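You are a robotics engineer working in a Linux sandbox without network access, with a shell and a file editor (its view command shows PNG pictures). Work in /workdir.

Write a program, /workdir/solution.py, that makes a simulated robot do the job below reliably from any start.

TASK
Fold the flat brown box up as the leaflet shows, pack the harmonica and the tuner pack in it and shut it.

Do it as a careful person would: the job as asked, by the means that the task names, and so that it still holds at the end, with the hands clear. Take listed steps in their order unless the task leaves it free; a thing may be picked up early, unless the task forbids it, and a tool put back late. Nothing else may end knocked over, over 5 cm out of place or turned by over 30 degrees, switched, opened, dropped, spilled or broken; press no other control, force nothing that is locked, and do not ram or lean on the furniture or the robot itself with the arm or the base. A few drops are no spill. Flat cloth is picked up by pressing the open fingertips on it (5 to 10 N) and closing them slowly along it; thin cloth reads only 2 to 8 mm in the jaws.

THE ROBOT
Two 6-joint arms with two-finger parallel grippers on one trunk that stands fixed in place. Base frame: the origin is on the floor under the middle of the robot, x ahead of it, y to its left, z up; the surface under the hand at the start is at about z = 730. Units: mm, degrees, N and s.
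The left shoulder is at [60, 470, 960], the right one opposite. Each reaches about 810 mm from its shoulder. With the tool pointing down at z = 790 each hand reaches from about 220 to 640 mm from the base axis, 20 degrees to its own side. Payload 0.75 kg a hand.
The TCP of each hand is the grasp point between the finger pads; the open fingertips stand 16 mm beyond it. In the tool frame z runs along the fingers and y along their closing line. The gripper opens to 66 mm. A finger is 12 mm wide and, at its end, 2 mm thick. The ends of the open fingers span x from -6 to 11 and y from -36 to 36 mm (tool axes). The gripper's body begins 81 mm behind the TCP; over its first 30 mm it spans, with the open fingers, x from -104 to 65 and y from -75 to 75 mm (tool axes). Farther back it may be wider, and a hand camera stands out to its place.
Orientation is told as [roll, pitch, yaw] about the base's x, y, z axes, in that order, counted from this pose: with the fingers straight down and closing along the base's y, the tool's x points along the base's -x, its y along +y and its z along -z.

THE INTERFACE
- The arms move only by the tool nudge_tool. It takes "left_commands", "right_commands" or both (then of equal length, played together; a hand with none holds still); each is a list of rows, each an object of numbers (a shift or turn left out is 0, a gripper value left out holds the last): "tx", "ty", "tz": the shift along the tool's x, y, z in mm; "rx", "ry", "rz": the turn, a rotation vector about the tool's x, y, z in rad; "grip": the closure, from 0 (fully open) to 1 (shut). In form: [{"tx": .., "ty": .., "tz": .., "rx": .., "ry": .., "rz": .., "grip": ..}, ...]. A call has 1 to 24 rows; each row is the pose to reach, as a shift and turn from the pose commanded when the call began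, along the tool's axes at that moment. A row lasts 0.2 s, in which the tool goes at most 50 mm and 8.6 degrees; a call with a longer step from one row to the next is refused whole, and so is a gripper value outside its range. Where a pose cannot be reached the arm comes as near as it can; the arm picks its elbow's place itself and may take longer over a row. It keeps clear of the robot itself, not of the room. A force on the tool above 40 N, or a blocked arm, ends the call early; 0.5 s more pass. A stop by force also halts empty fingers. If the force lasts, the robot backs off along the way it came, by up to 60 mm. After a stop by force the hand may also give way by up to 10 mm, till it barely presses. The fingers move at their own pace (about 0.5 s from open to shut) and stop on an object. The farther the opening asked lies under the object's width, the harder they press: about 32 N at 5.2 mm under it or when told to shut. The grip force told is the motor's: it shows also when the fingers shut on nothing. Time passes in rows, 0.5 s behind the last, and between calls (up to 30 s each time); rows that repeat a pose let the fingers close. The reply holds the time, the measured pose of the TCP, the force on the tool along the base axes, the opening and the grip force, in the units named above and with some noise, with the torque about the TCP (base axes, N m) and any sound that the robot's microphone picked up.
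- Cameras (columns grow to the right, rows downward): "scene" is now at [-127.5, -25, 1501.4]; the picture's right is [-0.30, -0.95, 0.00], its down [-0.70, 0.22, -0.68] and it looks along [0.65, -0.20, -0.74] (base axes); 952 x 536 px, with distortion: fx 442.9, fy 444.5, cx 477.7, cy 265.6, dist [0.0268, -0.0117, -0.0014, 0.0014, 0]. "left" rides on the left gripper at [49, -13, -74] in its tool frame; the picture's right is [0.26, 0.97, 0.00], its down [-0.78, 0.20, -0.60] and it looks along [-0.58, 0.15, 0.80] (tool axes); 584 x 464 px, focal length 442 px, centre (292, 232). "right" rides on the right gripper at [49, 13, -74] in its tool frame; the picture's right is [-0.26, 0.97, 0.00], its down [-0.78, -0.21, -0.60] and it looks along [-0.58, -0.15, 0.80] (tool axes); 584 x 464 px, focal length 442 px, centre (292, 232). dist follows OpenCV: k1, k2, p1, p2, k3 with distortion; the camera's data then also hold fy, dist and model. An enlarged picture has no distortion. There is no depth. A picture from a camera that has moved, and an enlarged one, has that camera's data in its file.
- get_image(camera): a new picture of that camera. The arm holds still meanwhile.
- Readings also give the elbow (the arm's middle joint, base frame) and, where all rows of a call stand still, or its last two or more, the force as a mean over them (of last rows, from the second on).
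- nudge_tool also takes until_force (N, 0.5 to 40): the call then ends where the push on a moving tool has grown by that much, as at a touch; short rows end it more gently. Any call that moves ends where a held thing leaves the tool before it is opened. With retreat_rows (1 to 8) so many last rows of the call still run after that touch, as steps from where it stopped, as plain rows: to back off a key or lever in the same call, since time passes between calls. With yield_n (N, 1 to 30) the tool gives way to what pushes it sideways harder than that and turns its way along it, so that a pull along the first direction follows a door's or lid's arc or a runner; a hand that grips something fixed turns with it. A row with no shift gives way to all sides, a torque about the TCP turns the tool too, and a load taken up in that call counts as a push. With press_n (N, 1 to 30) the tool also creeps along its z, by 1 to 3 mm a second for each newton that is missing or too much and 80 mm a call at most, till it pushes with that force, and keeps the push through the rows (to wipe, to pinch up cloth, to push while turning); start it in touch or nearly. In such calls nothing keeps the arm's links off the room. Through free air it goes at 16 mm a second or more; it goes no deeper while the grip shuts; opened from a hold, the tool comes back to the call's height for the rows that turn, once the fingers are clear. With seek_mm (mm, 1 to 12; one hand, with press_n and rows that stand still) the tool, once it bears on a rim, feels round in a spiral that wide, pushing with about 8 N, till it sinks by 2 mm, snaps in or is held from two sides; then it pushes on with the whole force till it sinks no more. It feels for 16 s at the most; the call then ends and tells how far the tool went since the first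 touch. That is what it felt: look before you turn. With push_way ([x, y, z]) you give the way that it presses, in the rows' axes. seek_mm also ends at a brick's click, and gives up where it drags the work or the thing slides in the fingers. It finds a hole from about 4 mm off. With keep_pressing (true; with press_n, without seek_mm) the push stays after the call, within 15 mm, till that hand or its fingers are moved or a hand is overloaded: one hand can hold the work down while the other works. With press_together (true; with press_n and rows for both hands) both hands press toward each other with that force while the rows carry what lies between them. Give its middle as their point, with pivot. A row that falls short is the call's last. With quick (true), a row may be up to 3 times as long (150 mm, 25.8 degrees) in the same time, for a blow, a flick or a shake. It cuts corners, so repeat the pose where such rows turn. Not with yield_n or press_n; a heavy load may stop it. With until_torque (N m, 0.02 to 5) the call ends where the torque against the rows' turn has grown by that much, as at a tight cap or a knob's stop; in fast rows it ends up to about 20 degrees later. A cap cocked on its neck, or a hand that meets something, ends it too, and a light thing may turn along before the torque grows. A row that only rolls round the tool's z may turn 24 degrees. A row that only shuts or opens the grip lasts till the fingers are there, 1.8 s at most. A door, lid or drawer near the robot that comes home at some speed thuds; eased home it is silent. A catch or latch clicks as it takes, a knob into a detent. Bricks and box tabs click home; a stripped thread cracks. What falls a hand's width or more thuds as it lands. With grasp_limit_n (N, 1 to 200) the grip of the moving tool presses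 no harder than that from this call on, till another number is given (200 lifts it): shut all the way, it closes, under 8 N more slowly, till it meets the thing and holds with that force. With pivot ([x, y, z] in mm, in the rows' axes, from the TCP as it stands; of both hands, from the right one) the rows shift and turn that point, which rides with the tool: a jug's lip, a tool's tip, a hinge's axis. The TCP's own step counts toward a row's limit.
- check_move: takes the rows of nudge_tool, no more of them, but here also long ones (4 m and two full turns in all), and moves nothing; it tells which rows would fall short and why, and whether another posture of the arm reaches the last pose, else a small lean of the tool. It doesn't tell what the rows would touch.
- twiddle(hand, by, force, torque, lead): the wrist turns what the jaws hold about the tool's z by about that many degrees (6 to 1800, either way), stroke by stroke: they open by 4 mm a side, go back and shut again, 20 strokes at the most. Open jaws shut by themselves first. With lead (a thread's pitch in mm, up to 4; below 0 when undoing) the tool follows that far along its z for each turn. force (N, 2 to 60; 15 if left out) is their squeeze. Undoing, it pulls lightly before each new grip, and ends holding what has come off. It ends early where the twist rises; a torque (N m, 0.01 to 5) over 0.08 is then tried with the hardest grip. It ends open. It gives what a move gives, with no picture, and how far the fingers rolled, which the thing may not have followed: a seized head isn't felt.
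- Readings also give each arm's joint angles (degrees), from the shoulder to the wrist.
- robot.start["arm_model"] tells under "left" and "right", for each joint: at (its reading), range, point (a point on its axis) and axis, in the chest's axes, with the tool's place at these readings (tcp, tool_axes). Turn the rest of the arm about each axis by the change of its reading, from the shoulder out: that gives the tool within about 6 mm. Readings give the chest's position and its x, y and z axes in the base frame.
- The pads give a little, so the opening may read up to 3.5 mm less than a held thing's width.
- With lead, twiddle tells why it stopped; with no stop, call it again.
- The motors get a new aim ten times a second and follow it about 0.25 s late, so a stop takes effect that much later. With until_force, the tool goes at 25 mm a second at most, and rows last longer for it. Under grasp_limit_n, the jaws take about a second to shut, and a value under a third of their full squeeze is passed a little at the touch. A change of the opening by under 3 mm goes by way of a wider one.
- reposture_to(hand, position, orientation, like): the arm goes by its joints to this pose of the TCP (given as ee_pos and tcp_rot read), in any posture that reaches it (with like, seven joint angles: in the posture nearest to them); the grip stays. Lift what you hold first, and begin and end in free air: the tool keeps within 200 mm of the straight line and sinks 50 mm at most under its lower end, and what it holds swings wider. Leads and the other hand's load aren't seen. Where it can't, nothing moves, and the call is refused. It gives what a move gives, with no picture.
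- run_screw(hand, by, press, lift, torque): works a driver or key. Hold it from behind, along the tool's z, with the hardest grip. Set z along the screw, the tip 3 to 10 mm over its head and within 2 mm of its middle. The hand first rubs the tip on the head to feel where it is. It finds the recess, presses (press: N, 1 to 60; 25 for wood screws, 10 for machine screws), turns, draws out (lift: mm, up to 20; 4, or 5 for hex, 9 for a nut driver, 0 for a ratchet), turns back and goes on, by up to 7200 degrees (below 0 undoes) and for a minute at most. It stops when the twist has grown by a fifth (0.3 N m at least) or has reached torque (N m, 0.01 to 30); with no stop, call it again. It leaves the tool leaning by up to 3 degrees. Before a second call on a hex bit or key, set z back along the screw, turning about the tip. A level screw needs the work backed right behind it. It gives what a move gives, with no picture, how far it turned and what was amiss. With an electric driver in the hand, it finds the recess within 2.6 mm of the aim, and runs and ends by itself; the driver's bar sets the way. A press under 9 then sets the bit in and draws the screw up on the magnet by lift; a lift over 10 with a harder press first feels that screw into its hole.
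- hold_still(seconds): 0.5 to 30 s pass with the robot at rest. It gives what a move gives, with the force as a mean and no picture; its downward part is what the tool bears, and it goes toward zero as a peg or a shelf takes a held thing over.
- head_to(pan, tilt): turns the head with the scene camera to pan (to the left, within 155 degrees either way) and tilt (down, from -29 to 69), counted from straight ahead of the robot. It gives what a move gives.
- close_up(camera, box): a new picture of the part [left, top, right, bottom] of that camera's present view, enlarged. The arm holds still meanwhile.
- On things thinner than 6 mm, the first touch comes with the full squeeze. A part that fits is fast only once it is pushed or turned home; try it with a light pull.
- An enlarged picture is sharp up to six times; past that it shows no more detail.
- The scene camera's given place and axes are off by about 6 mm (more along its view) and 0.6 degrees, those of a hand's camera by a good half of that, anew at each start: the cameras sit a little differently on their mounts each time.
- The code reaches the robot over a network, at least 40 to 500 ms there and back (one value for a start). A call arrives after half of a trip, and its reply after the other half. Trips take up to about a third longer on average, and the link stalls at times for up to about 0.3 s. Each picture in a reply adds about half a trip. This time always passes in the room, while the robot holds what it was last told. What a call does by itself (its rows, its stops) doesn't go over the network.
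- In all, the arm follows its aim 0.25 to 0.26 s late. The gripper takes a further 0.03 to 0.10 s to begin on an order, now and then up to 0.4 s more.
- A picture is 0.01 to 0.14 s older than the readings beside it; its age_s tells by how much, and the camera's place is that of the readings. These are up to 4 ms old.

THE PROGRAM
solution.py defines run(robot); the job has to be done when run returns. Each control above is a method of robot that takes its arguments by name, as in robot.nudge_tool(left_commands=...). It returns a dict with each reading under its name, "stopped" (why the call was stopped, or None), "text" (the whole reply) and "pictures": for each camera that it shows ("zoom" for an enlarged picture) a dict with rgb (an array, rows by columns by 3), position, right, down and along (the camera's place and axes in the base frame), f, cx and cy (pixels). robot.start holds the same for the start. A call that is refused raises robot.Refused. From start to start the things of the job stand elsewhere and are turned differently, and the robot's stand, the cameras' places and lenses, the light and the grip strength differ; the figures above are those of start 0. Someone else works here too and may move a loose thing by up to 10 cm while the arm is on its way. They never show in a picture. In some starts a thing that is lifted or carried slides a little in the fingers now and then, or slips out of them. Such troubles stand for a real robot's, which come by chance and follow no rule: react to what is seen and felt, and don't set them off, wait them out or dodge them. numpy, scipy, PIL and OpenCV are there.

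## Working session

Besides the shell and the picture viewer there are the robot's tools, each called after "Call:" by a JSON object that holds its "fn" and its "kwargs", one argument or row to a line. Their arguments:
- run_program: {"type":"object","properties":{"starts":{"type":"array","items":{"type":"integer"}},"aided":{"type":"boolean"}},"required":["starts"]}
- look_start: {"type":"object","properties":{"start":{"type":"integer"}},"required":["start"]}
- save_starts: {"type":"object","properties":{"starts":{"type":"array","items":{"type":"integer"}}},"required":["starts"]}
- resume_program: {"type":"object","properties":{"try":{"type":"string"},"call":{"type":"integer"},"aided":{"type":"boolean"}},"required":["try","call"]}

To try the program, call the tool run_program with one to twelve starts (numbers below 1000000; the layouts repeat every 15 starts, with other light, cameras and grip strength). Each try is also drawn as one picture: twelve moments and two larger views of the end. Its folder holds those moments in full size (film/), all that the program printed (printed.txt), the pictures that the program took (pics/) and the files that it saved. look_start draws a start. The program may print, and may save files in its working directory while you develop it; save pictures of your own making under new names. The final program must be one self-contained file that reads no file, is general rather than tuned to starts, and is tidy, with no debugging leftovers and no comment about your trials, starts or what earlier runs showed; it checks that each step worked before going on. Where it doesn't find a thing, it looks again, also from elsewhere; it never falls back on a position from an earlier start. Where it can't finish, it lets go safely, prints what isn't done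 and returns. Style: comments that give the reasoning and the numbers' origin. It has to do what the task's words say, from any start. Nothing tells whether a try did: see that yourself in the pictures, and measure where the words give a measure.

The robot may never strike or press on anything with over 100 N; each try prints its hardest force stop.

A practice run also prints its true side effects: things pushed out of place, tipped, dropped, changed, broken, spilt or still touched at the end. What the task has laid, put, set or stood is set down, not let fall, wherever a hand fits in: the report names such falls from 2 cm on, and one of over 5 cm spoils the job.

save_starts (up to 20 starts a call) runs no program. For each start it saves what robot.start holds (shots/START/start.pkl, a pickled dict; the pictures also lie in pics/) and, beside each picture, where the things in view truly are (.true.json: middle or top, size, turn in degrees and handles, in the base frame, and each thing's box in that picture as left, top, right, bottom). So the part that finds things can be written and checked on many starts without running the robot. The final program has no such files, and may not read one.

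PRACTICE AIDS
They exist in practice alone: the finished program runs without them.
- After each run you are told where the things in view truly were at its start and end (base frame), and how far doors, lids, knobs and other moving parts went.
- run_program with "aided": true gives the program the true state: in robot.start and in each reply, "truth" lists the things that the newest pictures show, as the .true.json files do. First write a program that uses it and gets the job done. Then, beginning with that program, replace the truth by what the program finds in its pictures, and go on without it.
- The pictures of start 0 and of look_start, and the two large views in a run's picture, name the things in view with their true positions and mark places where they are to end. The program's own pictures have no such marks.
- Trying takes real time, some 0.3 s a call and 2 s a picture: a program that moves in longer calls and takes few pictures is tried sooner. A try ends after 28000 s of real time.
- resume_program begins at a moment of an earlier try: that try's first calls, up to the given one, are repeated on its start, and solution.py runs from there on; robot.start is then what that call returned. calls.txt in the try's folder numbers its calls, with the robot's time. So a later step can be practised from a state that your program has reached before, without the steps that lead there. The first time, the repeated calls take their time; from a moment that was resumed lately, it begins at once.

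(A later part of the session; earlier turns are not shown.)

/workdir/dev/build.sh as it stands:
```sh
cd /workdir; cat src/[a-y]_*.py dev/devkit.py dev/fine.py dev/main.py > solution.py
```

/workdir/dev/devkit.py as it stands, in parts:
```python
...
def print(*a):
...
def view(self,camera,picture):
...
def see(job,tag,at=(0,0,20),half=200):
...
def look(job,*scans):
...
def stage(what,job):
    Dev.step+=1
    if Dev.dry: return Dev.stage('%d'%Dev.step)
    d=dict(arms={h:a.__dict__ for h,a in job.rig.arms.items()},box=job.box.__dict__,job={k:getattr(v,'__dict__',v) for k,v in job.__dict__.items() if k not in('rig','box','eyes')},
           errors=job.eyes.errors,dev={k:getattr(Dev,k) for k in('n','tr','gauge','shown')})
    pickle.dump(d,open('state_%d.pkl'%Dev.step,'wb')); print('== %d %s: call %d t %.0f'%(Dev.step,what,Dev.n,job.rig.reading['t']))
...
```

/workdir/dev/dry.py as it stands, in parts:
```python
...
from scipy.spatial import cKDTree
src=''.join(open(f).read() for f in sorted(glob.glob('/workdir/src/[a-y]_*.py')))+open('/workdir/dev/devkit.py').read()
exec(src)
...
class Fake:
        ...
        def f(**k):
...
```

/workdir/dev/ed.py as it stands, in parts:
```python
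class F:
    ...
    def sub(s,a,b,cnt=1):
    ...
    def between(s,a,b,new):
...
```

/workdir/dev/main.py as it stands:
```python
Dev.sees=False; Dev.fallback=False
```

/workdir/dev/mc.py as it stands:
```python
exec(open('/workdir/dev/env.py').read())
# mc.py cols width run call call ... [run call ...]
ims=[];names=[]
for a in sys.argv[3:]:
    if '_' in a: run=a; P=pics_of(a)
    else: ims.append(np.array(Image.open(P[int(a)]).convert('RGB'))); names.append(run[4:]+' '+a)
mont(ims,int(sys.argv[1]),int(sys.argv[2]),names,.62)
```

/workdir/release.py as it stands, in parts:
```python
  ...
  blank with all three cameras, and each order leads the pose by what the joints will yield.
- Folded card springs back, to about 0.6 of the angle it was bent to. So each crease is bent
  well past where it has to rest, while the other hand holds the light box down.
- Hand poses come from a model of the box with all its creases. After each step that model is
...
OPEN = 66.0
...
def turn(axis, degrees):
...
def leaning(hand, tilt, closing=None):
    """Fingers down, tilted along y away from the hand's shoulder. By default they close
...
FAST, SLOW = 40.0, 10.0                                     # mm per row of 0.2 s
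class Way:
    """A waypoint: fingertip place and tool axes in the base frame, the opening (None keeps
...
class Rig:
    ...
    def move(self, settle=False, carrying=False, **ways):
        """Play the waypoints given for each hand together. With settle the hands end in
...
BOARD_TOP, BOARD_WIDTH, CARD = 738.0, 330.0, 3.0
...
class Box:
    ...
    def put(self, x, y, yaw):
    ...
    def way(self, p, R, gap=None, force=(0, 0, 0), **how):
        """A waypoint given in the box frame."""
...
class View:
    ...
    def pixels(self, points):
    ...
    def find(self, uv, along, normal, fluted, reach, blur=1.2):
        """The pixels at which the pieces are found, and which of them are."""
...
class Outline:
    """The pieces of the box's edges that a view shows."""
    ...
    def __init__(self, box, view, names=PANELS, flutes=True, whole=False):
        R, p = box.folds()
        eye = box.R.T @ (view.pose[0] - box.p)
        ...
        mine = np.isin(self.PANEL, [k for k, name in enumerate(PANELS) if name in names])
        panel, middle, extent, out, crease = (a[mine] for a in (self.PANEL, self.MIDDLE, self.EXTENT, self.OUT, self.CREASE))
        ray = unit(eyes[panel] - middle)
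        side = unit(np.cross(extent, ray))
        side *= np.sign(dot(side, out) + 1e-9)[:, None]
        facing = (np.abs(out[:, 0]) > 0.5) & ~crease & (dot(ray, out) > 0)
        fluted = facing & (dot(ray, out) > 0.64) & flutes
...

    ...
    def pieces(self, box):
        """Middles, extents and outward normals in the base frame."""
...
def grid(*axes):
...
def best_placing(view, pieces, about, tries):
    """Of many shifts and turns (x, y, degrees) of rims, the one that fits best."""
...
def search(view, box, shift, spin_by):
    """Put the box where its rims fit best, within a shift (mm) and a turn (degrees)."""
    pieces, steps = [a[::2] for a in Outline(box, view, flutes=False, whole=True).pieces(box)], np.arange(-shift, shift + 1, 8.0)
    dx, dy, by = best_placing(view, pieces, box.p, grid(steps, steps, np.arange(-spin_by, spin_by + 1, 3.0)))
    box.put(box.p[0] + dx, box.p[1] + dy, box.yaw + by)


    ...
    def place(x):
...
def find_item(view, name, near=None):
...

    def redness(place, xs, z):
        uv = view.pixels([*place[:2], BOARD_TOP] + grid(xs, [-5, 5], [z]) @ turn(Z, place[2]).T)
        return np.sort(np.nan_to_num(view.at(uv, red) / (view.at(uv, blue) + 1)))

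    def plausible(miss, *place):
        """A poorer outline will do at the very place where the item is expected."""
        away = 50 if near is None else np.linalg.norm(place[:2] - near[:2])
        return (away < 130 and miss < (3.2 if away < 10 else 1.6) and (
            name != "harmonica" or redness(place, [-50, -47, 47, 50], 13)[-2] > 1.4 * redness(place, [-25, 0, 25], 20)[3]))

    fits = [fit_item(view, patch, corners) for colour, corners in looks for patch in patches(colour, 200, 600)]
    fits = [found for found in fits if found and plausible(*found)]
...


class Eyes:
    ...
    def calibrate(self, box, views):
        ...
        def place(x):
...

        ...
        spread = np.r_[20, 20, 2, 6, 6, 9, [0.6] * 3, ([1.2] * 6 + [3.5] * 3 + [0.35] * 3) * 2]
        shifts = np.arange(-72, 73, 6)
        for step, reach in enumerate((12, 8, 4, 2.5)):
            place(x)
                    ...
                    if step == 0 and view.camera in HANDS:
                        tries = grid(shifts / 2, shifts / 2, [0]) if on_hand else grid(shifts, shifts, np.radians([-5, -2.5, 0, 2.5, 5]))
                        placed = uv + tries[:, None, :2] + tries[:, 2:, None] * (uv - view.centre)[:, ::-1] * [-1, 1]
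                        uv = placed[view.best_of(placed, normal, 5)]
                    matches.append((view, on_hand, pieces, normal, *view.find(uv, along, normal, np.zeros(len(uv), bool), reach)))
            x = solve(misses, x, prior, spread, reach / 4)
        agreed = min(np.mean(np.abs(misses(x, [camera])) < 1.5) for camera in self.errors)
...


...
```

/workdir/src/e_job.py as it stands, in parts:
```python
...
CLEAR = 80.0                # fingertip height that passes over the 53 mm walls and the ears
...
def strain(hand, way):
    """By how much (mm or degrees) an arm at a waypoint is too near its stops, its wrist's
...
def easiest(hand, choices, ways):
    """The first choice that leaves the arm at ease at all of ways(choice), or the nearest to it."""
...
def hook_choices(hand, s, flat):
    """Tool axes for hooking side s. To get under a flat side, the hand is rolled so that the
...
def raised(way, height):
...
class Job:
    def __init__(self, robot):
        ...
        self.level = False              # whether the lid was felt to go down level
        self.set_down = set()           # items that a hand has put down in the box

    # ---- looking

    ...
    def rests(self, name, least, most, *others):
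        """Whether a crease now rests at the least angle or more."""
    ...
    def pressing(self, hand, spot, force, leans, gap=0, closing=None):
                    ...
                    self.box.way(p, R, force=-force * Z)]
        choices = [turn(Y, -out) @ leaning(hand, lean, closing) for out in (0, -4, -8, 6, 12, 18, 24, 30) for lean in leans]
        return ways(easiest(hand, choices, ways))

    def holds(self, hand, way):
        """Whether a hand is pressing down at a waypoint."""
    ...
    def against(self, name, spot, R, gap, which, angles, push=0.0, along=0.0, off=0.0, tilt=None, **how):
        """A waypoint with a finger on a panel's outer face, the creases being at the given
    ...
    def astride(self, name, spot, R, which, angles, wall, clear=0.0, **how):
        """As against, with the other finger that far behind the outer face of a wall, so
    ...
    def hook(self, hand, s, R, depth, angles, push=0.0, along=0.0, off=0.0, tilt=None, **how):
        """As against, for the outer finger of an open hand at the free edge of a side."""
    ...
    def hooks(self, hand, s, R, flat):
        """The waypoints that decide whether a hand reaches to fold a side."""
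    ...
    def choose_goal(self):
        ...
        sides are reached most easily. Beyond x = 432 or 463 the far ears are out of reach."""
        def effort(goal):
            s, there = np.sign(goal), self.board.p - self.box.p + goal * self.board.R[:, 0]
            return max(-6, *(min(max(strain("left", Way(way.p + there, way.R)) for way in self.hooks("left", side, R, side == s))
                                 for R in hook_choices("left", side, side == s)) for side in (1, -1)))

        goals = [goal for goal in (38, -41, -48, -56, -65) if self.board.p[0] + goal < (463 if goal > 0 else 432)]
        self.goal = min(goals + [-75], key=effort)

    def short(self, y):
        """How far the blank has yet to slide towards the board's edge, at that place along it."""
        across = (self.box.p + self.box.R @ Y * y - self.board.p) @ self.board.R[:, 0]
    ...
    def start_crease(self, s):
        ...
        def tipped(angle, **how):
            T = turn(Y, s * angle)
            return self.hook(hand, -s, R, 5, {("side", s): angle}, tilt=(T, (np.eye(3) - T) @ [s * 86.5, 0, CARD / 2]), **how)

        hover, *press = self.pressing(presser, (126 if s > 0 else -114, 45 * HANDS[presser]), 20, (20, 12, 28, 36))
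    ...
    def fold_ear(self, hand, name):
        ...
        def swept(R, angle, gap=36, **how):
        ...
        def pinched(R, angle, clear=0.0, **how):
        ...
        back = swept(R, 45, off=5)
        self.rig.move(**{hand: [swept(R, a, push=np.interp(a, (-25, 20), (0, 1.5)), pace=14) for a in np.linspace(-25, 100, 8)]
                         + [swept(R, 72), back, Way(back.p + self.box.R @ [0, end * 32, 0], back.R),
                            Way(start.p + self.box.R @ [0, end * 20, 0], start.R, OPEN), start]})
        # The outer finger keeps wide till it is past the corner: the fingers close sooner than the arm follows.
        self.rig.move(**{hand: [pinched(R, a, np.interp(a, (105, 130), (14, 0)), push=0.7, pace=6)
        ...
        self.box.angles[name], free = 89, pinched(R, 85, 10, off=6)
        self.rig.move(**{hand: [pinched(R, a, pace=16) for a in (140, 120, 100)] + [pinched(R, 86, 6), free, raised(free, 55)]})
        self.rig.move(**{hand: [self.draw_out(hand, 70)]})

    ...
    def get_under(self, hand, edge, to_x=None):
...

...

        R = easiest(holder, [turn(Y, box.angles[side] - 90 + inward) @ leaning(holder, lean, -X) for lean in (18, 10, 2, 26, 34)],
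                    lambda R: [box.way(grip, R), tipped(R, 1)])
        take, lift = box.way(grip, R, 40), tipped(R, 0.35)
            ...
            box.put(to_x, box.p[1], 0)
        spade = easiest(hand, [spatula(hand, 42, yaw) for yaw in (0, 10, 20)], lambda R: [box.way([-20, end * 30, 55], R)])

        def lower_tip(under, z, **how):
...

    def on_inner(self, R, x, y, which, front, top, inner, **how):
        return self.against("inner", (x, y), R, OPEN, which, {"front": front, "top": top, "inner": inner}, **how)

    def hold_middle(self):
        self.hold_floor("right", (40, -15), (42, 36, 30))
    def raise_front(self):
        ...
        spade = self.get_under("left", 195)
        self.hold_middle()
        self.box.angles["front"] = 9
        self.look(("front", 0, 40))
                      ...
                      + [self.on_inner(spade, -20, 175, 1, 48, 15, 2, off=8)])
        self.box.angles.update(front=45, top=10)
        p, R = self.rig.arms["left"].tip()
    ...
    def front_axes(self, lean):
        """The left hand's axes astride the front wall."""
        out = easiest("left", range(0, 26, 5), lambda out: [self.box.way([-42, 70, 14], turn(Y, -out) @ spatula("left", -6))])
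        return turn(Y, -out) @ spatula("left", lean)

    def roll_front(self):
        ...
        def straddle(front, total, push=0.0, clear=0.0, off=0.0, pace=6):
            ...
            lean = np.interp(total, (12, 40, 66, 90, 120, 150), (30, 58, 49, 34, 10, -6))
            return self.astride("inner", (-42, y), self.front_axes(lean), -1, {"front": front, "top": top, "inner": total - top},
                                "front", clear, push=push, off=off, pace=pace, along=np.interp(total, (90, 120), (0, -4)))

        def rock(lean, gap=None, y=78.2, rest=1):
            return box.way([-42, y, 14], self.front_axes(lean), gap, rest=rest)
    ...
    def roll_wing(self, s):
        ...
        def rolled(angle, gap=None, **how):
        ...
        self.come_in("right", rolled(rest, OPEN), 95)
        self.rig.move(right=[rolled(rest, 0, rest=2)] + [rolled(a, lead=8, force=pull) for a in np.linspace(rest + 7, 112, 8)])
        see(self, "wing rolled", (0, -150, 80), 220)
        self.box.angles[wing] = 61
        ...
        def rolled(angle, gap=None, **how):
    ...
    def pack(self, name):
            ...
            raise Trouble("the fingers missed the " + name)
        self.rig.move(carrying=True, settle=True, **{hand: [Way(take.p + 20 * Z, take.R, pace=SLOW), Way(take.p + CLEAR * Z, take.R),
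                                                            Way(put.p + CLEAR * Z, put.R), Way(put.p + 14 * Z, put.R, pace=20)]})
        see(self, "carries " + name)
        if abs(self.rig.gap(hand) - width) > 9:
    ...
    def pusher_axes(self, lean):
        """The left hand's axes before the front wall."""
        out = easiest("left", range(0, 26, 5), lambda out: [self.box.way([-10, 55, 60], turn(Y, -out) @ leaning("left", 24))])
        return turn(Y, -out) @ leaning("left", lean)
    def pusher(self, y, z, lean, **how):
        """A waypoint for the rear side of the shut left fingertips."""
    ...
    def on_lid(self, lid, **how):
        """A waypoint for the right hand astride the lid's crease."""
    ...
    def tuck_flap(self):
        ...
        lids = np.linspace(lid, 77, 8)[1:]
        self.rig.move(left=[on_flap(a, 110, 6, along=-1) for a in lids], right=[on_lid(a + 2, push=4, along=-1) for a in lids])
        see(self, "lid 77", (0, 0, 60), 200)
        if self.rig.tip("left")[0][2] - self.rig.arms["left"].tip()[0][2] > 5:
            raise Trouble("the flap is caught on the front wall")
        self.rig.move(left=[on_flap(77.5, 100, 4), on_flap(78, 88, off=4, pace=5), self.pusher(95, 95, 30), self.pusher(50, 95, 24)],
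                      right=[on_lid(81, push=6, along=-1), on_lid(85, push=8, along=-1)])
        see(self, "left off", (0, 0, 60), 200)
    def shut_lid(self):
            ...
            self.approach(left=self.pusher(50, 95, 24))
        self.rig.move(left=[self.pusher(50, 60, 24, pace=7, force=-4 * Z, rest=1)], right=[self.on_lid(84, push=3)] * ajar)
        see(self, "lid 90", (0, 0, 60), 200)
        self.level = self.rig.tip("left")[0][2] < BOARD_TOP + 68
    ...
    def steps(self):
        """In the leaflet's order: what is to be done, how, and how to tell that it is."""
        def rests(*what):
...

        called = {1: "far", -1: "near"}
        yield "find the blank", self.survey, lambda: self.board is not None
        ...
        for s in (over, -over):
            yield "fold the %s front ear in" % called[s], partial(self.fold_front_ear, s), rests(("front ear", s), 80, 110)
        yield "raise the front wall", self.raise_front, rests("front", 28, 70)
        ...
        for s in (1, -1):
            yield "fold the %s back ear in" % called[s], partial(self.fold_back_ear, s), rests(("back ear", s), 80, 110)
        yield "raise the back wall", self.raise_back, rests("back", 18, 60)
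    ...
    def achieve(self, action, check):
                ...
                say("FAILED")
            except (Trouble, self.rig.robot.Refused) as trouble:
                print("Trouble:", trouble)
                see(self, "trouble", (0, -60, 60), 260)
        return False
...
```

```bash
cd /workdir; cat > /tmp/p.py <<'EOF'
exec(open('/workdir/dev/ed.py').read())
with F('src/0_head.py') as f:
    f.sub("to about 0.6 of the angle it was bent to. So each crease is bent\n  well past","to 0.55 to 0.6 of the angle it was bent to. So each crease is bent\n  well past")
with F('src/d_eyes.py') as f:
    f.sub('''        panel, middle, extent, out, crease = (a[mine] for a in (self.PANEL, self.MIDDLE, self.EXTENT, self.OUT, self.CREASE))
''','''        panel, middle, extent = self.PANEL[mine], self.MIDDLE[mine], self.EXTENT[mine]
        out, crease = self.OUT[mine], self.CREASE[mine]
''')
    f.sub('''        facing = (np.abs(out[:, 0])''','''        # An edge cut across the flutes shows them where it is seen within 50 degrees of head-on.
        facing = (np.abs(out[:, 0])''')
    f.sub('''    pieces, steps = [a[::2] for a in Outline(box, view, flutes=False, whole=True).pieces(box)], np.arange(-shift, shift + 1, 8.0)
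    dx, dy, by = best_placing(view, pieces, box.p, grid(steps, steps, np.arange(-spin_by, spin_by + 1, 3.0)))
''','''    pieces = [a[::2] for a in Outline(box, view, flutes=False, whole=True).pieces(box)]
    steps, turns = np.arange(-shift, shift + 1, 8.0), np.arange(-spin_by, spin_by + 1, 3.0)
    dx, dy, by = best_placing(view, pieces, box.p, grid(steps, steps, turns))
''')
    f.between('''    def redness(''','''    fits = [fit_item''','''    def redness(place, xs, z):
        uv = view.pixels([*place[:2], BOARD_TOP] + grid(xs, [-5, 5], [z]) @ turn(Z, place[2]).T)
        return np.sort(np.nan_to_num(view.at(uv, red) / (view.at(uv, blue) + 1)))

    def plausible(miss, *place):
        """A clear outline misses by under 1 mm; a poorer one will do where the item is expected."""
        away = 50 if near is None else np.linalg.norm(place[:2] - near[:2])
        wood, metal = redness(place, [-50, -47, 47, 50], 13)[-2], redness(place, [-25, 0, 25], 20)[3]
        return away < 130 and miss < (3.2 if away < 10 else 1.6) and (name != "harmonica" or wood > 1.4 * metal)

''')
    f.sub('''                        tries = grid(shifts / 2, shifts / 2, [0]) if on_hand else grid(shifts, shifts, np.radians([-5, -2.5, 0, 2.5, 5]))
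''','''                        tries = grid(shifts / 2, shifts / 2, [0]) if on_hand else grid(shifts, shifts, rolls)
''')
    f.sub('''        shifts = np.arange(-72, 73, 6)
''','''        # At first a hand's picture may be off by that many pixels, and rolled by that much.
        shifts, rolls = np.arange(-72, 73, 6), np.radians([-5, -2.5, 0, 2.5, 5])
''')
    f.sub('''                    matches.append((view, on_hand, pieces, normal, *view.find(uv, along, normal, np.zeros(len(uv), bool), reach)))
''','''                    found, seen = view.find(uv, along, normal, np.zeros(len(uv), bool), reach)
                    matches.append((view, on_hand, pieces, normal, found, seen))
''')
with F('src/e_job.py') as f:
    f.sub('''        choices = [turn(Y, -out) @ leaning(hand, lean, closing) for out in (0, -4, -8, 6, 12, 18, 24, 30) for lean in leans]
''','''
        choices = [turn(Y, -out) @ leaning(hand, lean, closing)
                   for out in (0, -4, -8, 6, 12, 18, 24, 30) for lean in leans]
''')
    f.between('''        def effort(goal):''','''        goals = [''','''        def effort(goal):
            there = self.board.p - self.box.p + goal * self.board.R[:, 0]

            def least(s, flat):
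                return min(max(strain("left", Way(way.p + there, way.R)) for way in self.hooks("left", s, R, flat))
                           for R in hook_choices("left", s, flat))

            return max(-6, least(1, goal > 0), least(-1, goal < 0))

''')
    f.sub('''            return self.hook(hand, -s, R, 5, {("side", s): angle}, tilt=(T, (np.eye(3) - T) @ [s * 86.5, 0, CARD / 2]), **how)
''','''            hinge = np.array([s * 86.5, 0, CARD / 2])
            return self.hook(hand, -s, R, 5, {("side", s): angle}, tilt=(T, hinge - T @ hinge), **how)
''')
    f.between('''        self.rig.move(**{hand: [swept(R, a, push''','''                         + [swept(R, 72)''','''        sweep = [swept(R, a, push=np.interp(a, (-25, 20), (0, 1.5)), pace=14) for a in np.linspace(-25, 100, 8)]
''')
    f.sub('''                         + [swept(R, 72), back, Way(back.p + self.box.R @ [0, end * 32, 0], back.R),
                            Way(start.p + self.box.R @ [0, end * 20, 0], start.R, OPEN), start]})
''','''        self.rig.move(**{hand: sweep + [swept(R, 72), back, Way(back.p + self.box.R @ [0, end * 32, 0], back.R),
                                        Way(start.p + self.box.R @ [0, end * 20, 0], start.R, OPEN), start]})
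''')
    f.sub('''for a in (140, 120, 100)] + [pinched(R, 86, 6), free, raised(free, 55)]})''','''for a in (140, 120, 100)]
                         + [pinched(R, 86, 6), free, raised(free, 55)]})''')
    f.sub('''        R = easiest(holder, [turn(Y, box.angles[side] - 90 + inward) @ leaning(holder, lean, -X) for lean in (18, 10, 2, 26, 34)],
''','''        upright = turn(Y, box.angles[side] - 90 + inward)
        R = easiest(holder, [upright @ leaning(holder, lean, -X) for lean in (18, 10, 2, 26, 34)],
''')
    f.sub('''for yaw in (0, 10, 20)], lambda R: [box.way([-20, end * 30, 55], R)])''','''for yaw in (0, 10, 20)],
                        lambda R: [box.way([-20, end * 30, 55], R)])''')
    f.between("    def on_inner(","    def hold_middle","")
    f.between('''        self.hold_middle()
        self.box.angles["front"] = 9''','''        self.box.angles.update(front=45''','''
        def at(front, top, inner, **how):
            return self.against("inner", (-20, 175), spade, OPEN, 1, {"front": front, "top": top, "inner": inner}, **how)

        self.hold_middle()
        self.box.angles["front"] = 9
        self.look(("front", 0, 40))
        self.rig.move(left=[at(a, 4, 3, push=2.5, pace=16) for a in (20, 34, 48, 62, 76, 90)]
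                      + [at(90, a, 10, push=5.5, pace=SLOW) for a in (15, 30)])
        see(self, "front up", half=130)
        self.rig.move(left=[at(a, 15, 2) for a in (85, 65, 48)] + [at(48, 15, 2, off=8)])
''')
    f.sub('''            return self.against("inner", (-20, 175), spade, OPEN, 1, {"front": front, "top": top, "inner": inner}, **how)''','''            angles = {"front": front, "top": top, "inner": inner}
            return self.against("inner", (-20, 175), spade, OPEN, 1, angles, **how)''')
    f.sub('''range(0, 26, 5), lambda out: [self.box.way([-42''','''range(0, 26, 5),
                      lambda out: [self.box.way([-42''')
    f.sub('''range(0, 26, 5), lambda out: [self.box.way([-10''','''range(0, 26, 5),
                      lambda out: [self.box.way([-10''')
    f.between('''            return self.astride("inner", (-42, y)''','''        def rock''','''            angles = {"front": front, "top": top, "inner": total - top}
            return self.astride("inner", (-42, y), self.front_axes(lean), -1, angles, "front", clear,
                                push=push, off=off, pace=pace, along=np.interp(total, (90, 120), (0, -4)))

''')
    f.sub('''[rolled(rest, 0, rest=2)] + [rolled(a, lead=8''','''[rolled(rest, 0, rest=2)]
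                      + [rolled(a, lead=8''')
    f.between('''        self.rig.move(carrying=True''','''        see(self, "carries''','''        carry = [Way(take.p + 20 * Z, take.R, pace=SLOW), Way(take.p + CLEAR * Z, take.R),
                 Way(put.p + CLEAR * Z, put.R), Way(put.p + 14 * Z, put.R, pace=20)]
        self.rig.move(carrying=True, settle=True, **{hand: carry})
''')
    f.sub('''for a in lids], right=[on_lid(a + 2''','''for a in lids],
                      right=[on_lid(a + 2''')
    f.sub('''pace=5), self.pusher(95, 95, 30)''','''pace=5),
                            self.pusher(95, 95, 30)''')
    f.sub('''force=-4 * Z, rest=1)], right=[self.on_lid''','''force=-4 * Z, rest=1)],
                      right=[self.on_lid''')
    f.sub('''partial(self.fold_front_ear, s), rests(("front ear", s), 80, 110)''','''partial(self.fold_front_ear, s), square("front ear", s)''')
    f.sub('''rests(("back ear", s), 80, 110)''','''square("back ear", s)''')
    f.sub('''        called = {1: "far"''','''        def square(*ear):
            return rests(ear, 80, 110)      # an ear that stands out more jams the wall that rises past it

        called = {1: "far"''')
    f.sub('''        """In the leaflet's order: what is to be done, how, and how to tell that it is."""''','''        """In the leaflet's order: what is to be done, how, and how to tell that it is. The least
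        angle for a crease is what the steps after it need."""''')
    f.sub('''            except (Trouble, self.rig.robot.Refused) as trouble:
                print("Trouble:", trouble)
                see(''','''            except self.troubles as trouble:
                print("Trouble:", trouble)
                see(''')
    f.sub('''except (Trouble, self.rig.robot.Refused) as trouble''','''except self.troubles as trouble''')
    f.sub('''        self.set_down = set()           # items that a hand has put down in the box
''','''        self.set_down = set()           # items that a hand has put down in the box
        self.troubles = Trouble, robot.Refused, ValueError      # the last: a picture with no edge to fit
''')
with F('dev/devkit.py') as f:
    f.sub("if k not in('rig','box','eyes')","if k not in('rig','box','eyes','troubles')")
EOF
python3 /tmp/p.py; python3 dev/release.py; awk 'length>120{print FNR": "$0}' release.py | cut -c1-175; python3 -m pyflakes release.py 2>&1 | head; python3 dev/dry.py 9,12 | cut -c1-250
```

```text
1732 lines; longest 120
python3.13: No module named pyflakes
The box is folded, packed and shut.
layout 9 time 422
   4: hands/d405/d405 3
   5: L/finger/fear- -13
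   6: L/finger/fear+ -13
   7: L/finger/inner -7
   9: R/finger/bear+ -13
   10: R/finger/bear- -13
   11: R/finger/tuner -3
   15: R/cam/flap -1
   19: R/finger/lid -3, R/finger/back -2, L/finger/lid -13
The box is folded, packed and shut.
layout 12 time 414
   5: L/finger/fear+ -13
   6: L/finger/fear- -13
   7: L/finger/inner -7
   9: R/finger/bear+ -13
   10: R/finger/bear- -13
   15: R/cam/flap -1
   19: R/finger/lid -3, R/finger/back -2, L/finger/lid -13
```

```bash
cd /workdir; sh dev/build.sh
```

```text
(no output)
```

Call:
{"fn": "run_program", "kwargs": {
  "starts": [67,54,56,57,58],
  "aided": true
}}

```text
start 67: the program ran to its end; ended at 491 s after 219 calls; force stops 0; side effects: none; picture: runs/071_start67/film.png
truly, at the start (base frame, mm): flat brown box middle [365.0, 115.0, 739.0], turned 180.0 degrees; harmonica middle [447.0, 383.0, 748.0], turned -59.0 degrees; flat brown box inside top [365.0, 114.0, 741.0], turned 180.0 degrees; tuner pack middle [439.0, -267.0, 749.0], turned 132.0 degrees; flat brown box right back ear middle [251.0, 9.0, 739.0], turned to 0.0 degrees (shut 90.0, open 0.0); flat brown box right lid wing middle [261.0, -98.0, 739.0], turned to 0.0 degrees (shut 90.0, open 0.0); flat brown box back wall middle [364.0, 7.0, 739.0], turned to -0.0 degrees (shut 90.0, open 0.0); flat brown box lid middle [363.0, -96.0, 739.0], turned to 0.0 degrees (shut 90.0, open 0.0); black work board middle [364.0, 38.0, 734.0], turned -90.0 degrees; flat brown box inner wall middle [366.0, 283.0, 739.0], turned to -0.0 degrees (shut 90.0, open 0.0); flat brown box right side middle [252.0, 116.0, 739.0], turned to -0.0 degrees (shut 90.0, open 0.0); flat brown box wall top middle [366.0, 254.0, 739.0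], turned to -0.0 degrees (shut 90.0, open 0.0); flat brown box lid flap middle [363.0, -194.0, 739.0], turned to 0.0 degrees (shut 90.0, open 0.0); flat brown box left front ear middle [479.0, 222.0, 739.0], turned to -0.0 degrees (shut 90.0, open 0.0); flat brown box left lid wing middle [466.0, -100.0, 739.0], turned to 0.0 degrees (shut 90.0, open 0.0); flat brown box front wall middle [366.0, 224.0, 739.0], turned to -0.0 degrees (shut 90.0, open 0.0)
truly, at the end (base frame, mm): flat brown box middle [380.0, 128.0, 739.0], turned -178.0 degrees; harmonica middle [411.0, 132.0, 751.0], turned -88.0 degrees; flat brown box inside top [380.0, 126.0, 741.0], turned -178.0 degrees; tuner pack middle [439.0, -267.0, 749.0], turned 132.0 degrees; flat brown box wall top middle [377.0, 207.0, 793.0], turned to 82.9 degrees (shut 90.0, open 0.0); flat brown box front wall middle [377.0, 210.0, 766.0], turned to 89.5 degrees (shut 90.0, open 0.0); flat brown box inner wall middle [377.0, 203.0, 767.0], turned to 96.3 degrees (shut 90.0, open 0.0); flat brown box left front ear middle [434.0, 209.0, 765.0], turned to 89.6 degrees (shut 90.0, open 0.0); flat brown box left lid wing middle [467.0, -81.0, 768.0], turned to 97.6 degrees (shut 90.0, open 0.0); flat brown box lid middle [388.0, -83.0, 747.0], turned to 3.1 degrees (shut 90.0, open 0.0); flat brown box right lid wing middle [307.0, -87.0, 768.0], turned to 94.0 degrees (shut 90.0, open 0.0); flat brown box right front ear middle [320.0, 204.0, 766.0], turned to 89.6 degrees (shut 90.0, open 0.0); flat brown box left back ear middle [439.0, 51.0, 765.0], turned to 87.5 degrees (shut 90.0, open 0.0); flat brown box right back ear middle [326.0, 47.0, 766.0], turned to 88.1 degrees (shut 90.0, open 0.0); flat brown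 box back wall middle [384.0, 20.0, 740.0], turned to 1.6 degrees (shut 90.0, open 0.0); flat brown box lid flap middle [391.0, -171.0, 772.0], turned to 49.9 degrees (shut 90.0, open 0.0)
truly, parts that move: flat brown box right back ear turns from 90 (shut) to 0 (open) degrees: 0 at the start, -27.9 to 157.4 on the way, 88.1 at the end; flat brown box right lid wing turns from 90 (shut) to 0 (open) degrees: 0 at the start, 0 to 162.3 on the way, 94 at the end; flat brown box back wall turns from 90 (shut) to 0 (open) degrees: -0 at the start, -4.1 to 90.5 on the way, 1.6 at the end; flat brown box lid turns from 90 (shut) to 0 (open) degrees: 0 at the start, -4.4 to 9 on the way, 3.1 at the end; flat brown box inner wall turns from 90 (shut) to 0 (open) degrees: -0 at the start, -0 to 100.4 on the way, 96.3 at the end; flat brown box right side turns from 90 (shut) to 0 (open) degrees: -0 at the start, -0 to 146.9 on the way, 90.4 at the end; flat brown box wall top turns from 90 (shut) to 0 (open) degrees: -0 at the start, -0 to 98.4 on the way, 82.9 at the end; flat brown box lid flap turns from 90 (shut) to 0 (open) degrees: 0 at the start, -5.1 to 101.2 on the way, 49.9 at the end

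start 54: the program ran to its end; ended at 487 s after 220 calls; force stops 0; side effects: none; picture: runs/071_start54/film.png
truly, at the start (base frame, mm): flat brown box middle [445.0, 104.0, 739.0], turned -180.0 degrees; harmonica middle [436.0, 441.0, 748.0], turned -140.0 degrees; flat brown box inside top [445.0, 102.0, 741.0], turned -180.0 degrees; tuner pack middle [372.0, -299.0, 749.0], turned 132.0 degrees; flat brown box right front ear middle [332.0, 211.0, 739.0], turned to -0.0 degrees (shut 90.0, open 0.0); flat brown box inner wall middle [444.0, 272.0, 739.0], turned to -0.0 degrees (shut 90.0, open 0.0); flat brown box wall top middle [445.0, 242.0, 739.0], turned to -0.0 degrees (shut 90.0, open 0.0); flat brown box front wall middle [445.0, 212.0, 739.0], turned to -0.0 degrees (shut 90.0, open 0.0); flat brown box right side middle [332.0, 103.0, 739.0], turned to -0.0 degrees (shut 90.0, open 0.0); flat brown box right back ear middle [333.0, -4.0, 739.0], turned to 0.0 degrees (shut 90.0, open 0.0); flat brown box right lid wing middle [344.0, -111.0, 739.0], turned to 0.0 degrees (shut 90.0, open 0.0); flat brown box left front ear middle [558.0, 212.0, 739.0], turned to -0.0 degrees (shut 90.0, open 0.0); flat brown box lid middle [446.0, -107.0, 739.0], turned to 0.0 degrees (shut 90.0, open 0.0); flat brown box back wall middle [446.0, -4.0, 739.0], turned to -0.0 degrees (shut 90.0, open 0.0); black work board middle [446.0, 26.0, 734.0], turned -90.0 degrees; flat brown box left side middle [558.0, 105.0, 739.0], turned to -0.0 degrees (shut 90.0, open 0.0)
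truly, at the end (base frame, mm): flat brown box middle [386.0, 111.0, 739.0], turned -177.0 degrees; harmonica middle [420.0, 109.0, 751.0], turned 93.0 degrees; flat brown box wall top middle [383.0, 190.0, 793.0], turned to 84.1 degrees (shut 90.0, open 0.0); flat brown box front wall middle [383.0, 193.0, 766.0], turned to 89.5 degrees (shut 90.0, open 0.0); flat brown box inner wall middle [383.0, 186.0, 767.0], turned to 95.1 degrees (shut 90.0, open 0.0); flat brown box lid flap middle [383.0, 181.0, 764.0], turned to 85.1 degrees (shut 90.0, open 0.0); flat brown box back wall middle [390.0, 29.0, 766.0], turned to 87.8 degrees (shut 90.0, open 0.0); flat brown box left side middle [472.0, 115.0, 766.0], turned to 90.7 degrees (shut 90.0, open 0.0); flat brown box left lid wing middle [466.0, 110.0, 769.0], turned to 95.9 degrees (shut 90.0, open 0.0); flat brown box lid middle [387.0, 104.0, 789.0], turned to 94.7 degrees (shut 90.0, open 0.0); flat brown box right front ear middle [326.0, 187.0, 766.0], turned to 89.6 degrees (shut 90.0, open 0.0); black work board middle [446.0, 27.0, 734.0], turned -90.0 degrees; flat brown box right back ear middle [333.0, 30.0, 766.0], turned to 89.5 degrees (shut 90.0, open 0.0); flat brown box right lid wing middle [306.0, 103.0, 769.0], turned to 93.5 degrees (shut 90.0, open 0.0); flat brown box right side middle [300.0, 107.0, 766.0], turned to 90.2 degrees (shut 90.0, open 0.0); box leaflet middle [775.0, 29.0, 863.0], turned -90.0 degrees
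truly, parts that move: flat brown box right front ear turns from 90 (shut) to 0 (open) degrees: -0 at the start, -30.1 to 157.8 on the way, 89.6 at the end; flat brown box inner wall turns from 90 (shut) to 0 (open) degrees: -0 at the start, -0 to 100.1 on the way, 95.1 at the end; flat brown box wall top turns from 90 (shut) to 0 (open) degrees: -0 at the start, -0 to 97.4 on the way, 84.1 at the end; flat brown box front wall turns from 90 (shut) to 0 (open) degrees: -0 at the start, -0 to 90.5 on the way, 89.5 at the end; flat brown box right side turns from 90 (shut) to 0 (open) degrees: -0 at the start, -0 to 147.3 on the way, 90.2 at the end; flat brown box right back ear turns from 90 (shut) to 0 (open) degrees: 0 at the start, -30.1 to 159 on the way, 89.5 at the end; flat brown box right lid wing turns from 90 (shut) to 0 (open) degrees: 0 at the start, 0 to 161.8 on the way, 93.5 at the end; flat brown box left front ear turns from 90 (shut) to 0 (open) degrees: -0 at the start, -45.9 to 159.5 on the way, 89.6 at the end

start 56: the program ran to its end; ended at 467 s after 217 calls; force stops 0; side effects: none; picture: runs/071_start56/film.png
truly, at the start (base frame, mm): flat brown box middle [357.0, -40.0, 739.0], turned 178.0 degrees; harmonica middle [293.0, 250.0, 748.0], turned -42.0 degrees; flat brown box inside top [356.0, -42.0, 741.0], turned 178.0 degrees; tuner pack middle [395.0, -497.0, 749.0], turned -176.0 degrees; flat brown box wall top middle [361.0, 98.0, 739.0], turned to -0.0 degrees (shut 90.0, open 0.0); flat brown box front wall middle [360.0, 68.0, 739.0], turned to -0.0 degrees (shut 90.0, open 0.0); flat brown box inner wall middle [362.0, 127.0, 739.0], turned to -0.0 degrees (shut 90.0, open 0.0); flat brown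 box right front ear middle [247.0, 71.0, 739.0], turned to -0.0 degrees (shut 90.0, open 0.0); flat brown box left front ear middle [473.0, 63.0, 739.0], turned to -0.0 degrees (shut 90.0, open 0.0); flat brown box right side middle [243.0, -37.0, 739.0], turned to -0.0 degrees (shut 90.0, open 0.0); flat brown box left side middle [470.0, -44.0, 739.0], turned to -0.0 degrees (shut 90.0, open 0.0); black work board middle [354.0, -118.0, 734.0], turned -92.0 degrees; flat brown box back wall middle [353.0, -148.0, 739.0], turned to -0.0 degrees (shut 90.0, open 0.0); flat brown box right back ear middle [240.0, -144.0, 739.0], turned to 0.0 degrees (shut 90.0, open 0.0); flat brown box right lid wing middle [247.0, -251.0, 739.0], turned to 0.0 degrees (shut 90.0, open 0.0); flat brown box lid middle [350.0, -251.0, 739.0], turned to 0.0 degrees (shut 90.0, open 0.0)
truly, at the end (base frame, mm): flat brown box middle [380.0, -23.0, 739.0], turned -179.0 degrees; harmonica middle [414.0, -22.0, 751.0], turned -89.0 degrees; flat brown box wall top middle [378.0, 55.0, 793.0], turned to 84.2 degrees (shut 90.0, open 0.0); flat brown box front wall middle [378.0, 59.0, 766.0], turned to 89.5 degrees (shut 90.0, open 0.0); flat brown box inner wall middle [378.0, 51.0, 767.0], turned to 95.0 degrees (shut 90.0, open 0.0); flat brown box lid flap middle [378.0, 47.0, 764.0], turned to 85.1 degrees (shut 90.0, open 0.0); flat brown box right front ear middle [322.0, 54.0, 766.0], turned to 89.6 degrees (shut 90.0, open 0.0); flat brown box back wall middle [381.0, -106.0, 766.0], turned to 87.8 degrees (shut 90.0, open 0.0); flat brown box left back ear middle [438.0, -101.0, 765.0], turned to 89.5 degrees (shut 90.0, open 0.0); flat brown box lid middle [380.0, -30.0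, 789.0], turned to 94.7 degrees (shut 90.0, open 0.0); flat brown box right back ear middle [324.0, -103.0, 766.0], turned to 89.5 degrees (shut 90.0, open 0.0); flat brown box left lid wing middle [460.0, -26.0, 769.0], turned to 95.5 degrees (shut 90.0, open 0.0); black work board middle [354.0, -117.0, 734.0], turned -92.0 degrees; flat brown box left side middle [466.0, -22.0, 766.0], turned to 91.3 degrees (shut 90.0, open 0.0); flat brown box right lid wing middle [299.0, -29.0, 769.0], turned to 94.6 degrees (shut 90.0, open 0.0); flat brown box right side middle [294.0, -25.0, 766.0], turned to 90.9 degrees (shut 90.0, open 0.0)
truly, parts that move: flat brown box wall top turns from 90 (shut) to 0 (open) degrees: -0 at the start, -0 to 97.1 on the way, 84.2 at the end; flat brown box front wall turns from 90 (shut) to 0 (open) degrees: -0 at the start, -0 to 90.5 on the way, 89.5 at the end; flat brown box inner wall turns from 90 (shut) to 0 (open) degrees: -0 at the start, -0 to 100.3 on the way, 95 at the end; flat brown box right front ear turns from 90 (shut) to 0 (open) degrees: -0 at the start, -63.4 to 158.9 on the way, 89.6 at the end; flat brown box left front ear turns from 90 (shut) to 0 (open) degrees: -0 at the start, -43 to 157.8 on the way, 89.6 at the end; flat brown box right side turns from 90 (shut) to 0 (open) degrees: -0 at the start, -0 to 156.2 on the way, 90.9 at the end; flat brown box left side turns from 90 (shut) to 0 (open) degrees: -0 at the start, -0 to 150.4 on the way, 91.3 at the end; flat brown box back wall turns from 90 (shut) to 0 (open) degrees: -0 at the start, -2.4 to 90.5 on the way, 87.8 at the end

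start 57: the program ran to its end; ended at 514 s after 217 calls; force stops 0; side effects: none; picture: runs/071_start57/film.png
truly, at the start (base frame, mm): flat brown box middle [395.0, 1.0, 739.0], turned 180.0 degrees; harmonica middle [347.0, 319.0, 748.0], turned 97.0 degrees; flat brown box inside top [395.0, -1.0, 741.0], turned 180.0 degrees; tuner pack middle [315.0, -486.0, 749.0], turned 62.0 degrees; flat brown box lid flap middle [395.0, -309.0, 739.0], turned to 0.0 degrees (shut 90.0, open 0.0); flat brown box lid middle [395.0, -211.0, 739.0], turned to 0.0 degrees (shut 90.0, open 0.0); flat brown box left lid wing middle [497.0, -214.0, 739.0], turned to 0.0 degrees (shut 90.0, open 0.0); flat brown box right lid wing middle [292.0, -214.0, 739.0], turned to 0.0 degrees (shut 90.0, open 0.0); flat brown box back wall middle [395.0, -108.0, 739.0], turned to -0.0 degrees (shut 90.0, open 0.0); flat brown box right front ear middle [282.0, 108.0, 739.0], turned to -0.0 degrees (shut 90.0, open 0.0); flat brown box left back ear middle [508.0, -107.0, 739.0], turned to 0.0 degrees (shut 90.0, open 0.0); flat brown box right side middle [282.0, 1.0, 739.0], turned to -0.0 degrees (shut 90.0, open 0.0); black work board middle [395.0, -77.0, 734.0], turned -90.0 degrees; flat brown box front wall middle [395.0, 109.0, 739.0], turned to -0.0 degrees (shut 90.0, open 0.0); flat brown box wall top middle [395.0, 139.0, 739.0], turned to -0.0 degrees (shut 90.0, open 0.0); flat brown box inner wall middle [395.0, 168.0, 739.0], turned to -0.0 degrees (shut 90.0, open 0.0)
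truly, at the end (base frame, mm): flat brown box middle [385.0, 14.0, 739.0], turned -180.0 degrees; harmonica middle [419.0, 17.0, 751.0], turned 90.0 degrees; flat brown box wall top middle [384.0, 92.0, 793.0], turned to 85.2 degrees (shut 90.0, open 0.0); flat brown box front wall middle [384.0, 96.0, 766.0], turned to 89.5 degrees (shut 90.0, open 0.0); flat brown box inner wall middle [384.0, 89.0, 767.0], turned to 94.0 degrees (shut 90.0, open 0.0); flat brown box lid flap middle [384.0, 84.0, 765.0], turned to 85.4 degrees (shut 90.0, open 0.0); flat brown box back wall middle [385.0, -69.0, 766.0], turned to 87.8 degrees (shut 90.0, open 0.0); flat brown box right front ear middle [328.0, 92.0, 765.0], turned to 89.6 degrees (shut 90.0, open 0.0); flat brown box lid middle [385.0, 7.0, 790.0], turned to 94.4 degrees (shut 90.0, open 0.0); flat brown box right back ear middle [329.0, -65.0, 765.0], turned to 89.5 degrees (shut 90.0, open 0.0); black work board middle [395.0, -77.0, 734.0], turned -90.0 degrees; flat brown box left lid wing middle [464.0, 10.0, 769.0], turned to 97.4 degrees (shut 90.0, open 0.0); flat brown box left side middle [471.0, 15.0, 766.0], turned to 91.2 degrees (shut 90.0, open 0.0); flat brown box right lid wing middle [304.0, 9.0, 769.0], turned to 94.4 degrees (shut 90.0, open 0.0); flat brown box right side middle [299.0, 13.0, 766.0], turned to 91.2 degrees (shut 90.0, open 0.0); box leaflet middle [726.0, -85.0, 863.0], turned -92.0 degrees
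truly, parts that move: flat brown box lid flap turns from 90 (shut) to 0 (open) degrees: 0 at the start, -6.8 to 126.2 on the way, 85.4 at the end; flat brown box lid turns from 90 (shut) to 0 (open) degrees: 0 at the start, -4.3 to 94.4 on the way, 94.4 at the end; flat brown box left lid wing turns from 90 (shut) to 0 (open) degrees: 0 at the start, 0 to 169 on the way, 97.4 at the end; flat brown box right lid wing turns from 90 (shut) to 0 (open) degrees: 0 at the start, 0 to 164.9 on the way, 94.4 at the end; flat brown box back wall turns from 90 (shut) to 0 (open) degrees: -0 at the start, -3.6 to 90.5 on the way, 87.8 at the end; flat brown box right front ear turns from 90 (shut) to 0 (open) degrees: -0 at the start, -60.4 to 157.2 on the way, 89.6 at the end; flat brown box left back ear turns from 90 (shut) to 0 (open) degrees: 0 at the start, -44.1 to 158.2 on the way, 89.5 at the end; flat brown box right side turns from 90 (shut) to 0 (open) degrees: -0 at the start, -0.1 to 155.3 on the way, 91.2 at the end

start 58: the program ran to its end; ended at 473 s after 223 calls; force stops 0; side effects: none; picture: runs/071_start58/film.png
truly, at the start (base frame, mm): flat brown box middle [499.0, 19.0, 739.0], turned 180.0 degrees; harmonica middle [483.0, 355.0, 748.0], turned 177.0 degrees; flat brown box inside top [499.0, 17.0, 741.0], turned 180.0 degrees; tuner pack middle [536.0, -363.0, 749.0], turned -121.0 degrees; flat brown box right front ear middle [386.0, 127.0, 739.0], turned to -0.0 degrees (shut 90.0, open 0.0); flat brown box right back ear middle [385.0, -88.0, 739.0], turned to 0.0 degrees (shut 90.0, open 0.0); flat brown box right lid wing middle [395.0, -195.0, 739.0], turned to 0.0 degrees (shut 90.0, open 0.0); flat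 brown box inner wall middle [500.0, 186.0, 739.0], turned to -0.0 degrees (shut 90.0, open 0.0); flat brown box wall top middle [500.0, 157.0, 739.0], turned to -0.0 degrees (shut 90.0, open 0.0); flat brown box front wall middle [500.0, 127.0, 739.0], turned to -0.0 degrees (shut 90.0, open 0.0); flat brown box right side middle [386.0, 19.0, 739.0], turned to -0.0 degrees (shut 90.0, open 0.0); flat brown box back wall middle [498.0, -89.0, 739.0], turned to -0.0 degrees (shut 90.0, open 0.0); black work board middle [498.0, -59.0, 734.0], turned -90.0 degrees; flat brown box lid middle [498.0, -192.0, 739.0], turned to 0.0 degrees (shut 90.0, open 0.0); flat brown box left front ear middle [613.0, 126.0, 739.0], turned to -0.0 degrees (shut 90.0, open 0.0); flat brown box lid flap middle [497.0, -291.0, 739.0], turned to 0.0 degrees (shut 90.0, open 0.0)
truly, at the end (base frame, mm): flat brown box middle [422.0, 35.0, 739.0], turned -180.0 degrees; harmonica middle [456.0, 35.0, 751.0], turned 90.0 degrees; flat brown box wall top middle [421.0, 113.0, 793.0], turned to 83.7 degrees (shut 90.0, open 0.0); flat brown box front wall middle [421.0, 116.0, 766.0], turned to 89.5 degrees (shut 90.0, open 0.0); flat brown box inner wall middle [421.0, 109.0, 767.0], turned to 95.4 degrees (shut 90.0, open 0.0); flat brown box lid flap middle [422.0, 105.0, 764.0], turned to 85.2 degrees (shut 90.0, open 0.0); flat brown box back wall middle [422.0, -48.0, 766.0], turned to 87.8 degrees (shut 90.0, open 0.0); flat brown box left side middle [508.0, 35.0, 766.0], turned to 91.1 degrees (shut 90.0, open 0.0); flat brown box lid middle [422.0, 28.0, 789.0], turned to 94.6 degrees (shut 90.0, open 0.0); flat brown box left lid wing middle [501.0, 30.0, 769.0], turned to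 96.8 degrees (shut 90.0, open 0.0); black work board middle [498.0, -58.0, 734.0], turned -90.0 degrees; flat brown box right front ear middle [365.0, 113.0, 766.0], turned to 89.6 degrees (shut 90.0, open 0.0); flat brown box right back ear middle [365.0, -44.0, 766.0], turned to 89.5 degrees (shut 90.0, open 0.0); flat brown box right lid wing middle [342.0, 30.0, 769.0], turned to 94.8 degrees (shut 90.0, open 0.0); flat brown box right side middle [336.0, 34.0, 766.0], turned to 90.9 degrees (shut 90.0, open 0.0); box leaflet middle [819.0, -71.0, 863.0], turned -90.0 degrees
truly, parts that move: flat brown box right front ear turns from 90 (shut) to 0 (open) degrees: -0 at the start, -33.8 to 157.5 on the way, 89.6 at the end; flat brown box right back ear turns from 90 (shut) to 0 (open) degrees: 0 at the start, -33.7 to 158.3 on the way, 89.5 at the end; flat brown box right lid wing turns from 90 (shut) to 0 (open) degrees: 0 at the start, 0 to 165.5 on the way, 94.8 at the end; flat brown box inner wall turns from 90 (shut) to 0 (open) degrees: -0 at the start, -0 to 100.5 on the way, 95.4 at the end; flat brown box wall top turns from 90 (shut) to 0 (open) degrees: -0 at the start, -0.1 to 97.7 on the way, 83.7 at the end; flat brown box front wall turns from 90 (shut) to 0 (open) degrees: -0 at the start, -0 to 90.5 on the way, 89.5 at the end; flat brown box right side turns from 90 (shut) to 0 (open) degrees: -0 at the start, -0 to 148.1 on the way, 90.9 at the end; flat brown box back wall turns from 90 (shut) to 0 (open) degrees: -0 at the start, -3.9 to 90.5 on the way, 87.8 at the end
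```

```bash
cd /workdir; python3 dev/brief.py 071 | cut -c1-200 | head -50
```

```text
#### 071_start54
0@2    force 19 right [-7. -9. 32.]
5@59 STOP 63 stopped in row 24 (left hand): the held thing left the tool
16@163    force 166 right [-16. -12.  32.]
19@197 The box is folded, packed and shut.
#### 071_start56
2@37    force 39 right [-2. -6. 36.]
8@86 STOP 99 stopped in row 2 (left hand): the held thing left the tool
19@194 The box is folded, packed and shut.
#### 071_start57
19@194 The box is folded, packed and shut.
#### 071_start58
19@199 The box is folded, packed and shut.
#### 071_start67
18@181  186 item tuner pack right err None res []
18@181 Trouble: the tuner pack is not under the hand
18@181   187 trouble: L[26 219 192] e[0 0 2] F[4 -1 -1] g66 R[-46 -229  84] e[2 3 4] F[0 0 2] g66 | [-0.2 -0.6 -0. ] 0
18@181 FAILED
18@181  195 item tuner pack right err None res []
18@181 Trouble: the tuner pack is not under the hand
18@181   196 trouble: L[23 218 196] e[-2 -2 6] F[3 -1 0] g66 R[-45 -230  85] e[3 1 4] F[1 0 1] g66 | [-0.3 -0.5 -0.1] 0
18@181 FAILED
18@181  204 item tuner pack right err None res []
18@181 Trouble: the tuner pack is not under the hand
18@181   205 trouble: L[26 218 196] e[1 -1 6] F[3 0 0] g66 R[-47 -229  85] e[2 3 4] F[0 0 1] g66 | [-0.3 -0.5 -0.1] 0
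18@181 FAILED
18@181  213 item tuner pack right err None res []
18@181 Trouble: the tuner pack is not under the hand
18@181   214 trouble: L[25 218 195] e[-1 -1 5] F[3 0 -1] g66 R[-47 -230  85] e[1 2 4] F[1 0 1] g66 | [-0.2 -0.5 -0.1] 0
18@181 FAILED
18@181 Not done: pack the tuner pack; shut the lid.
```

```bash
cd /workdir; python3 dev/mc.py 2 600 071_start67 186 187
```

```text
(no output)
```

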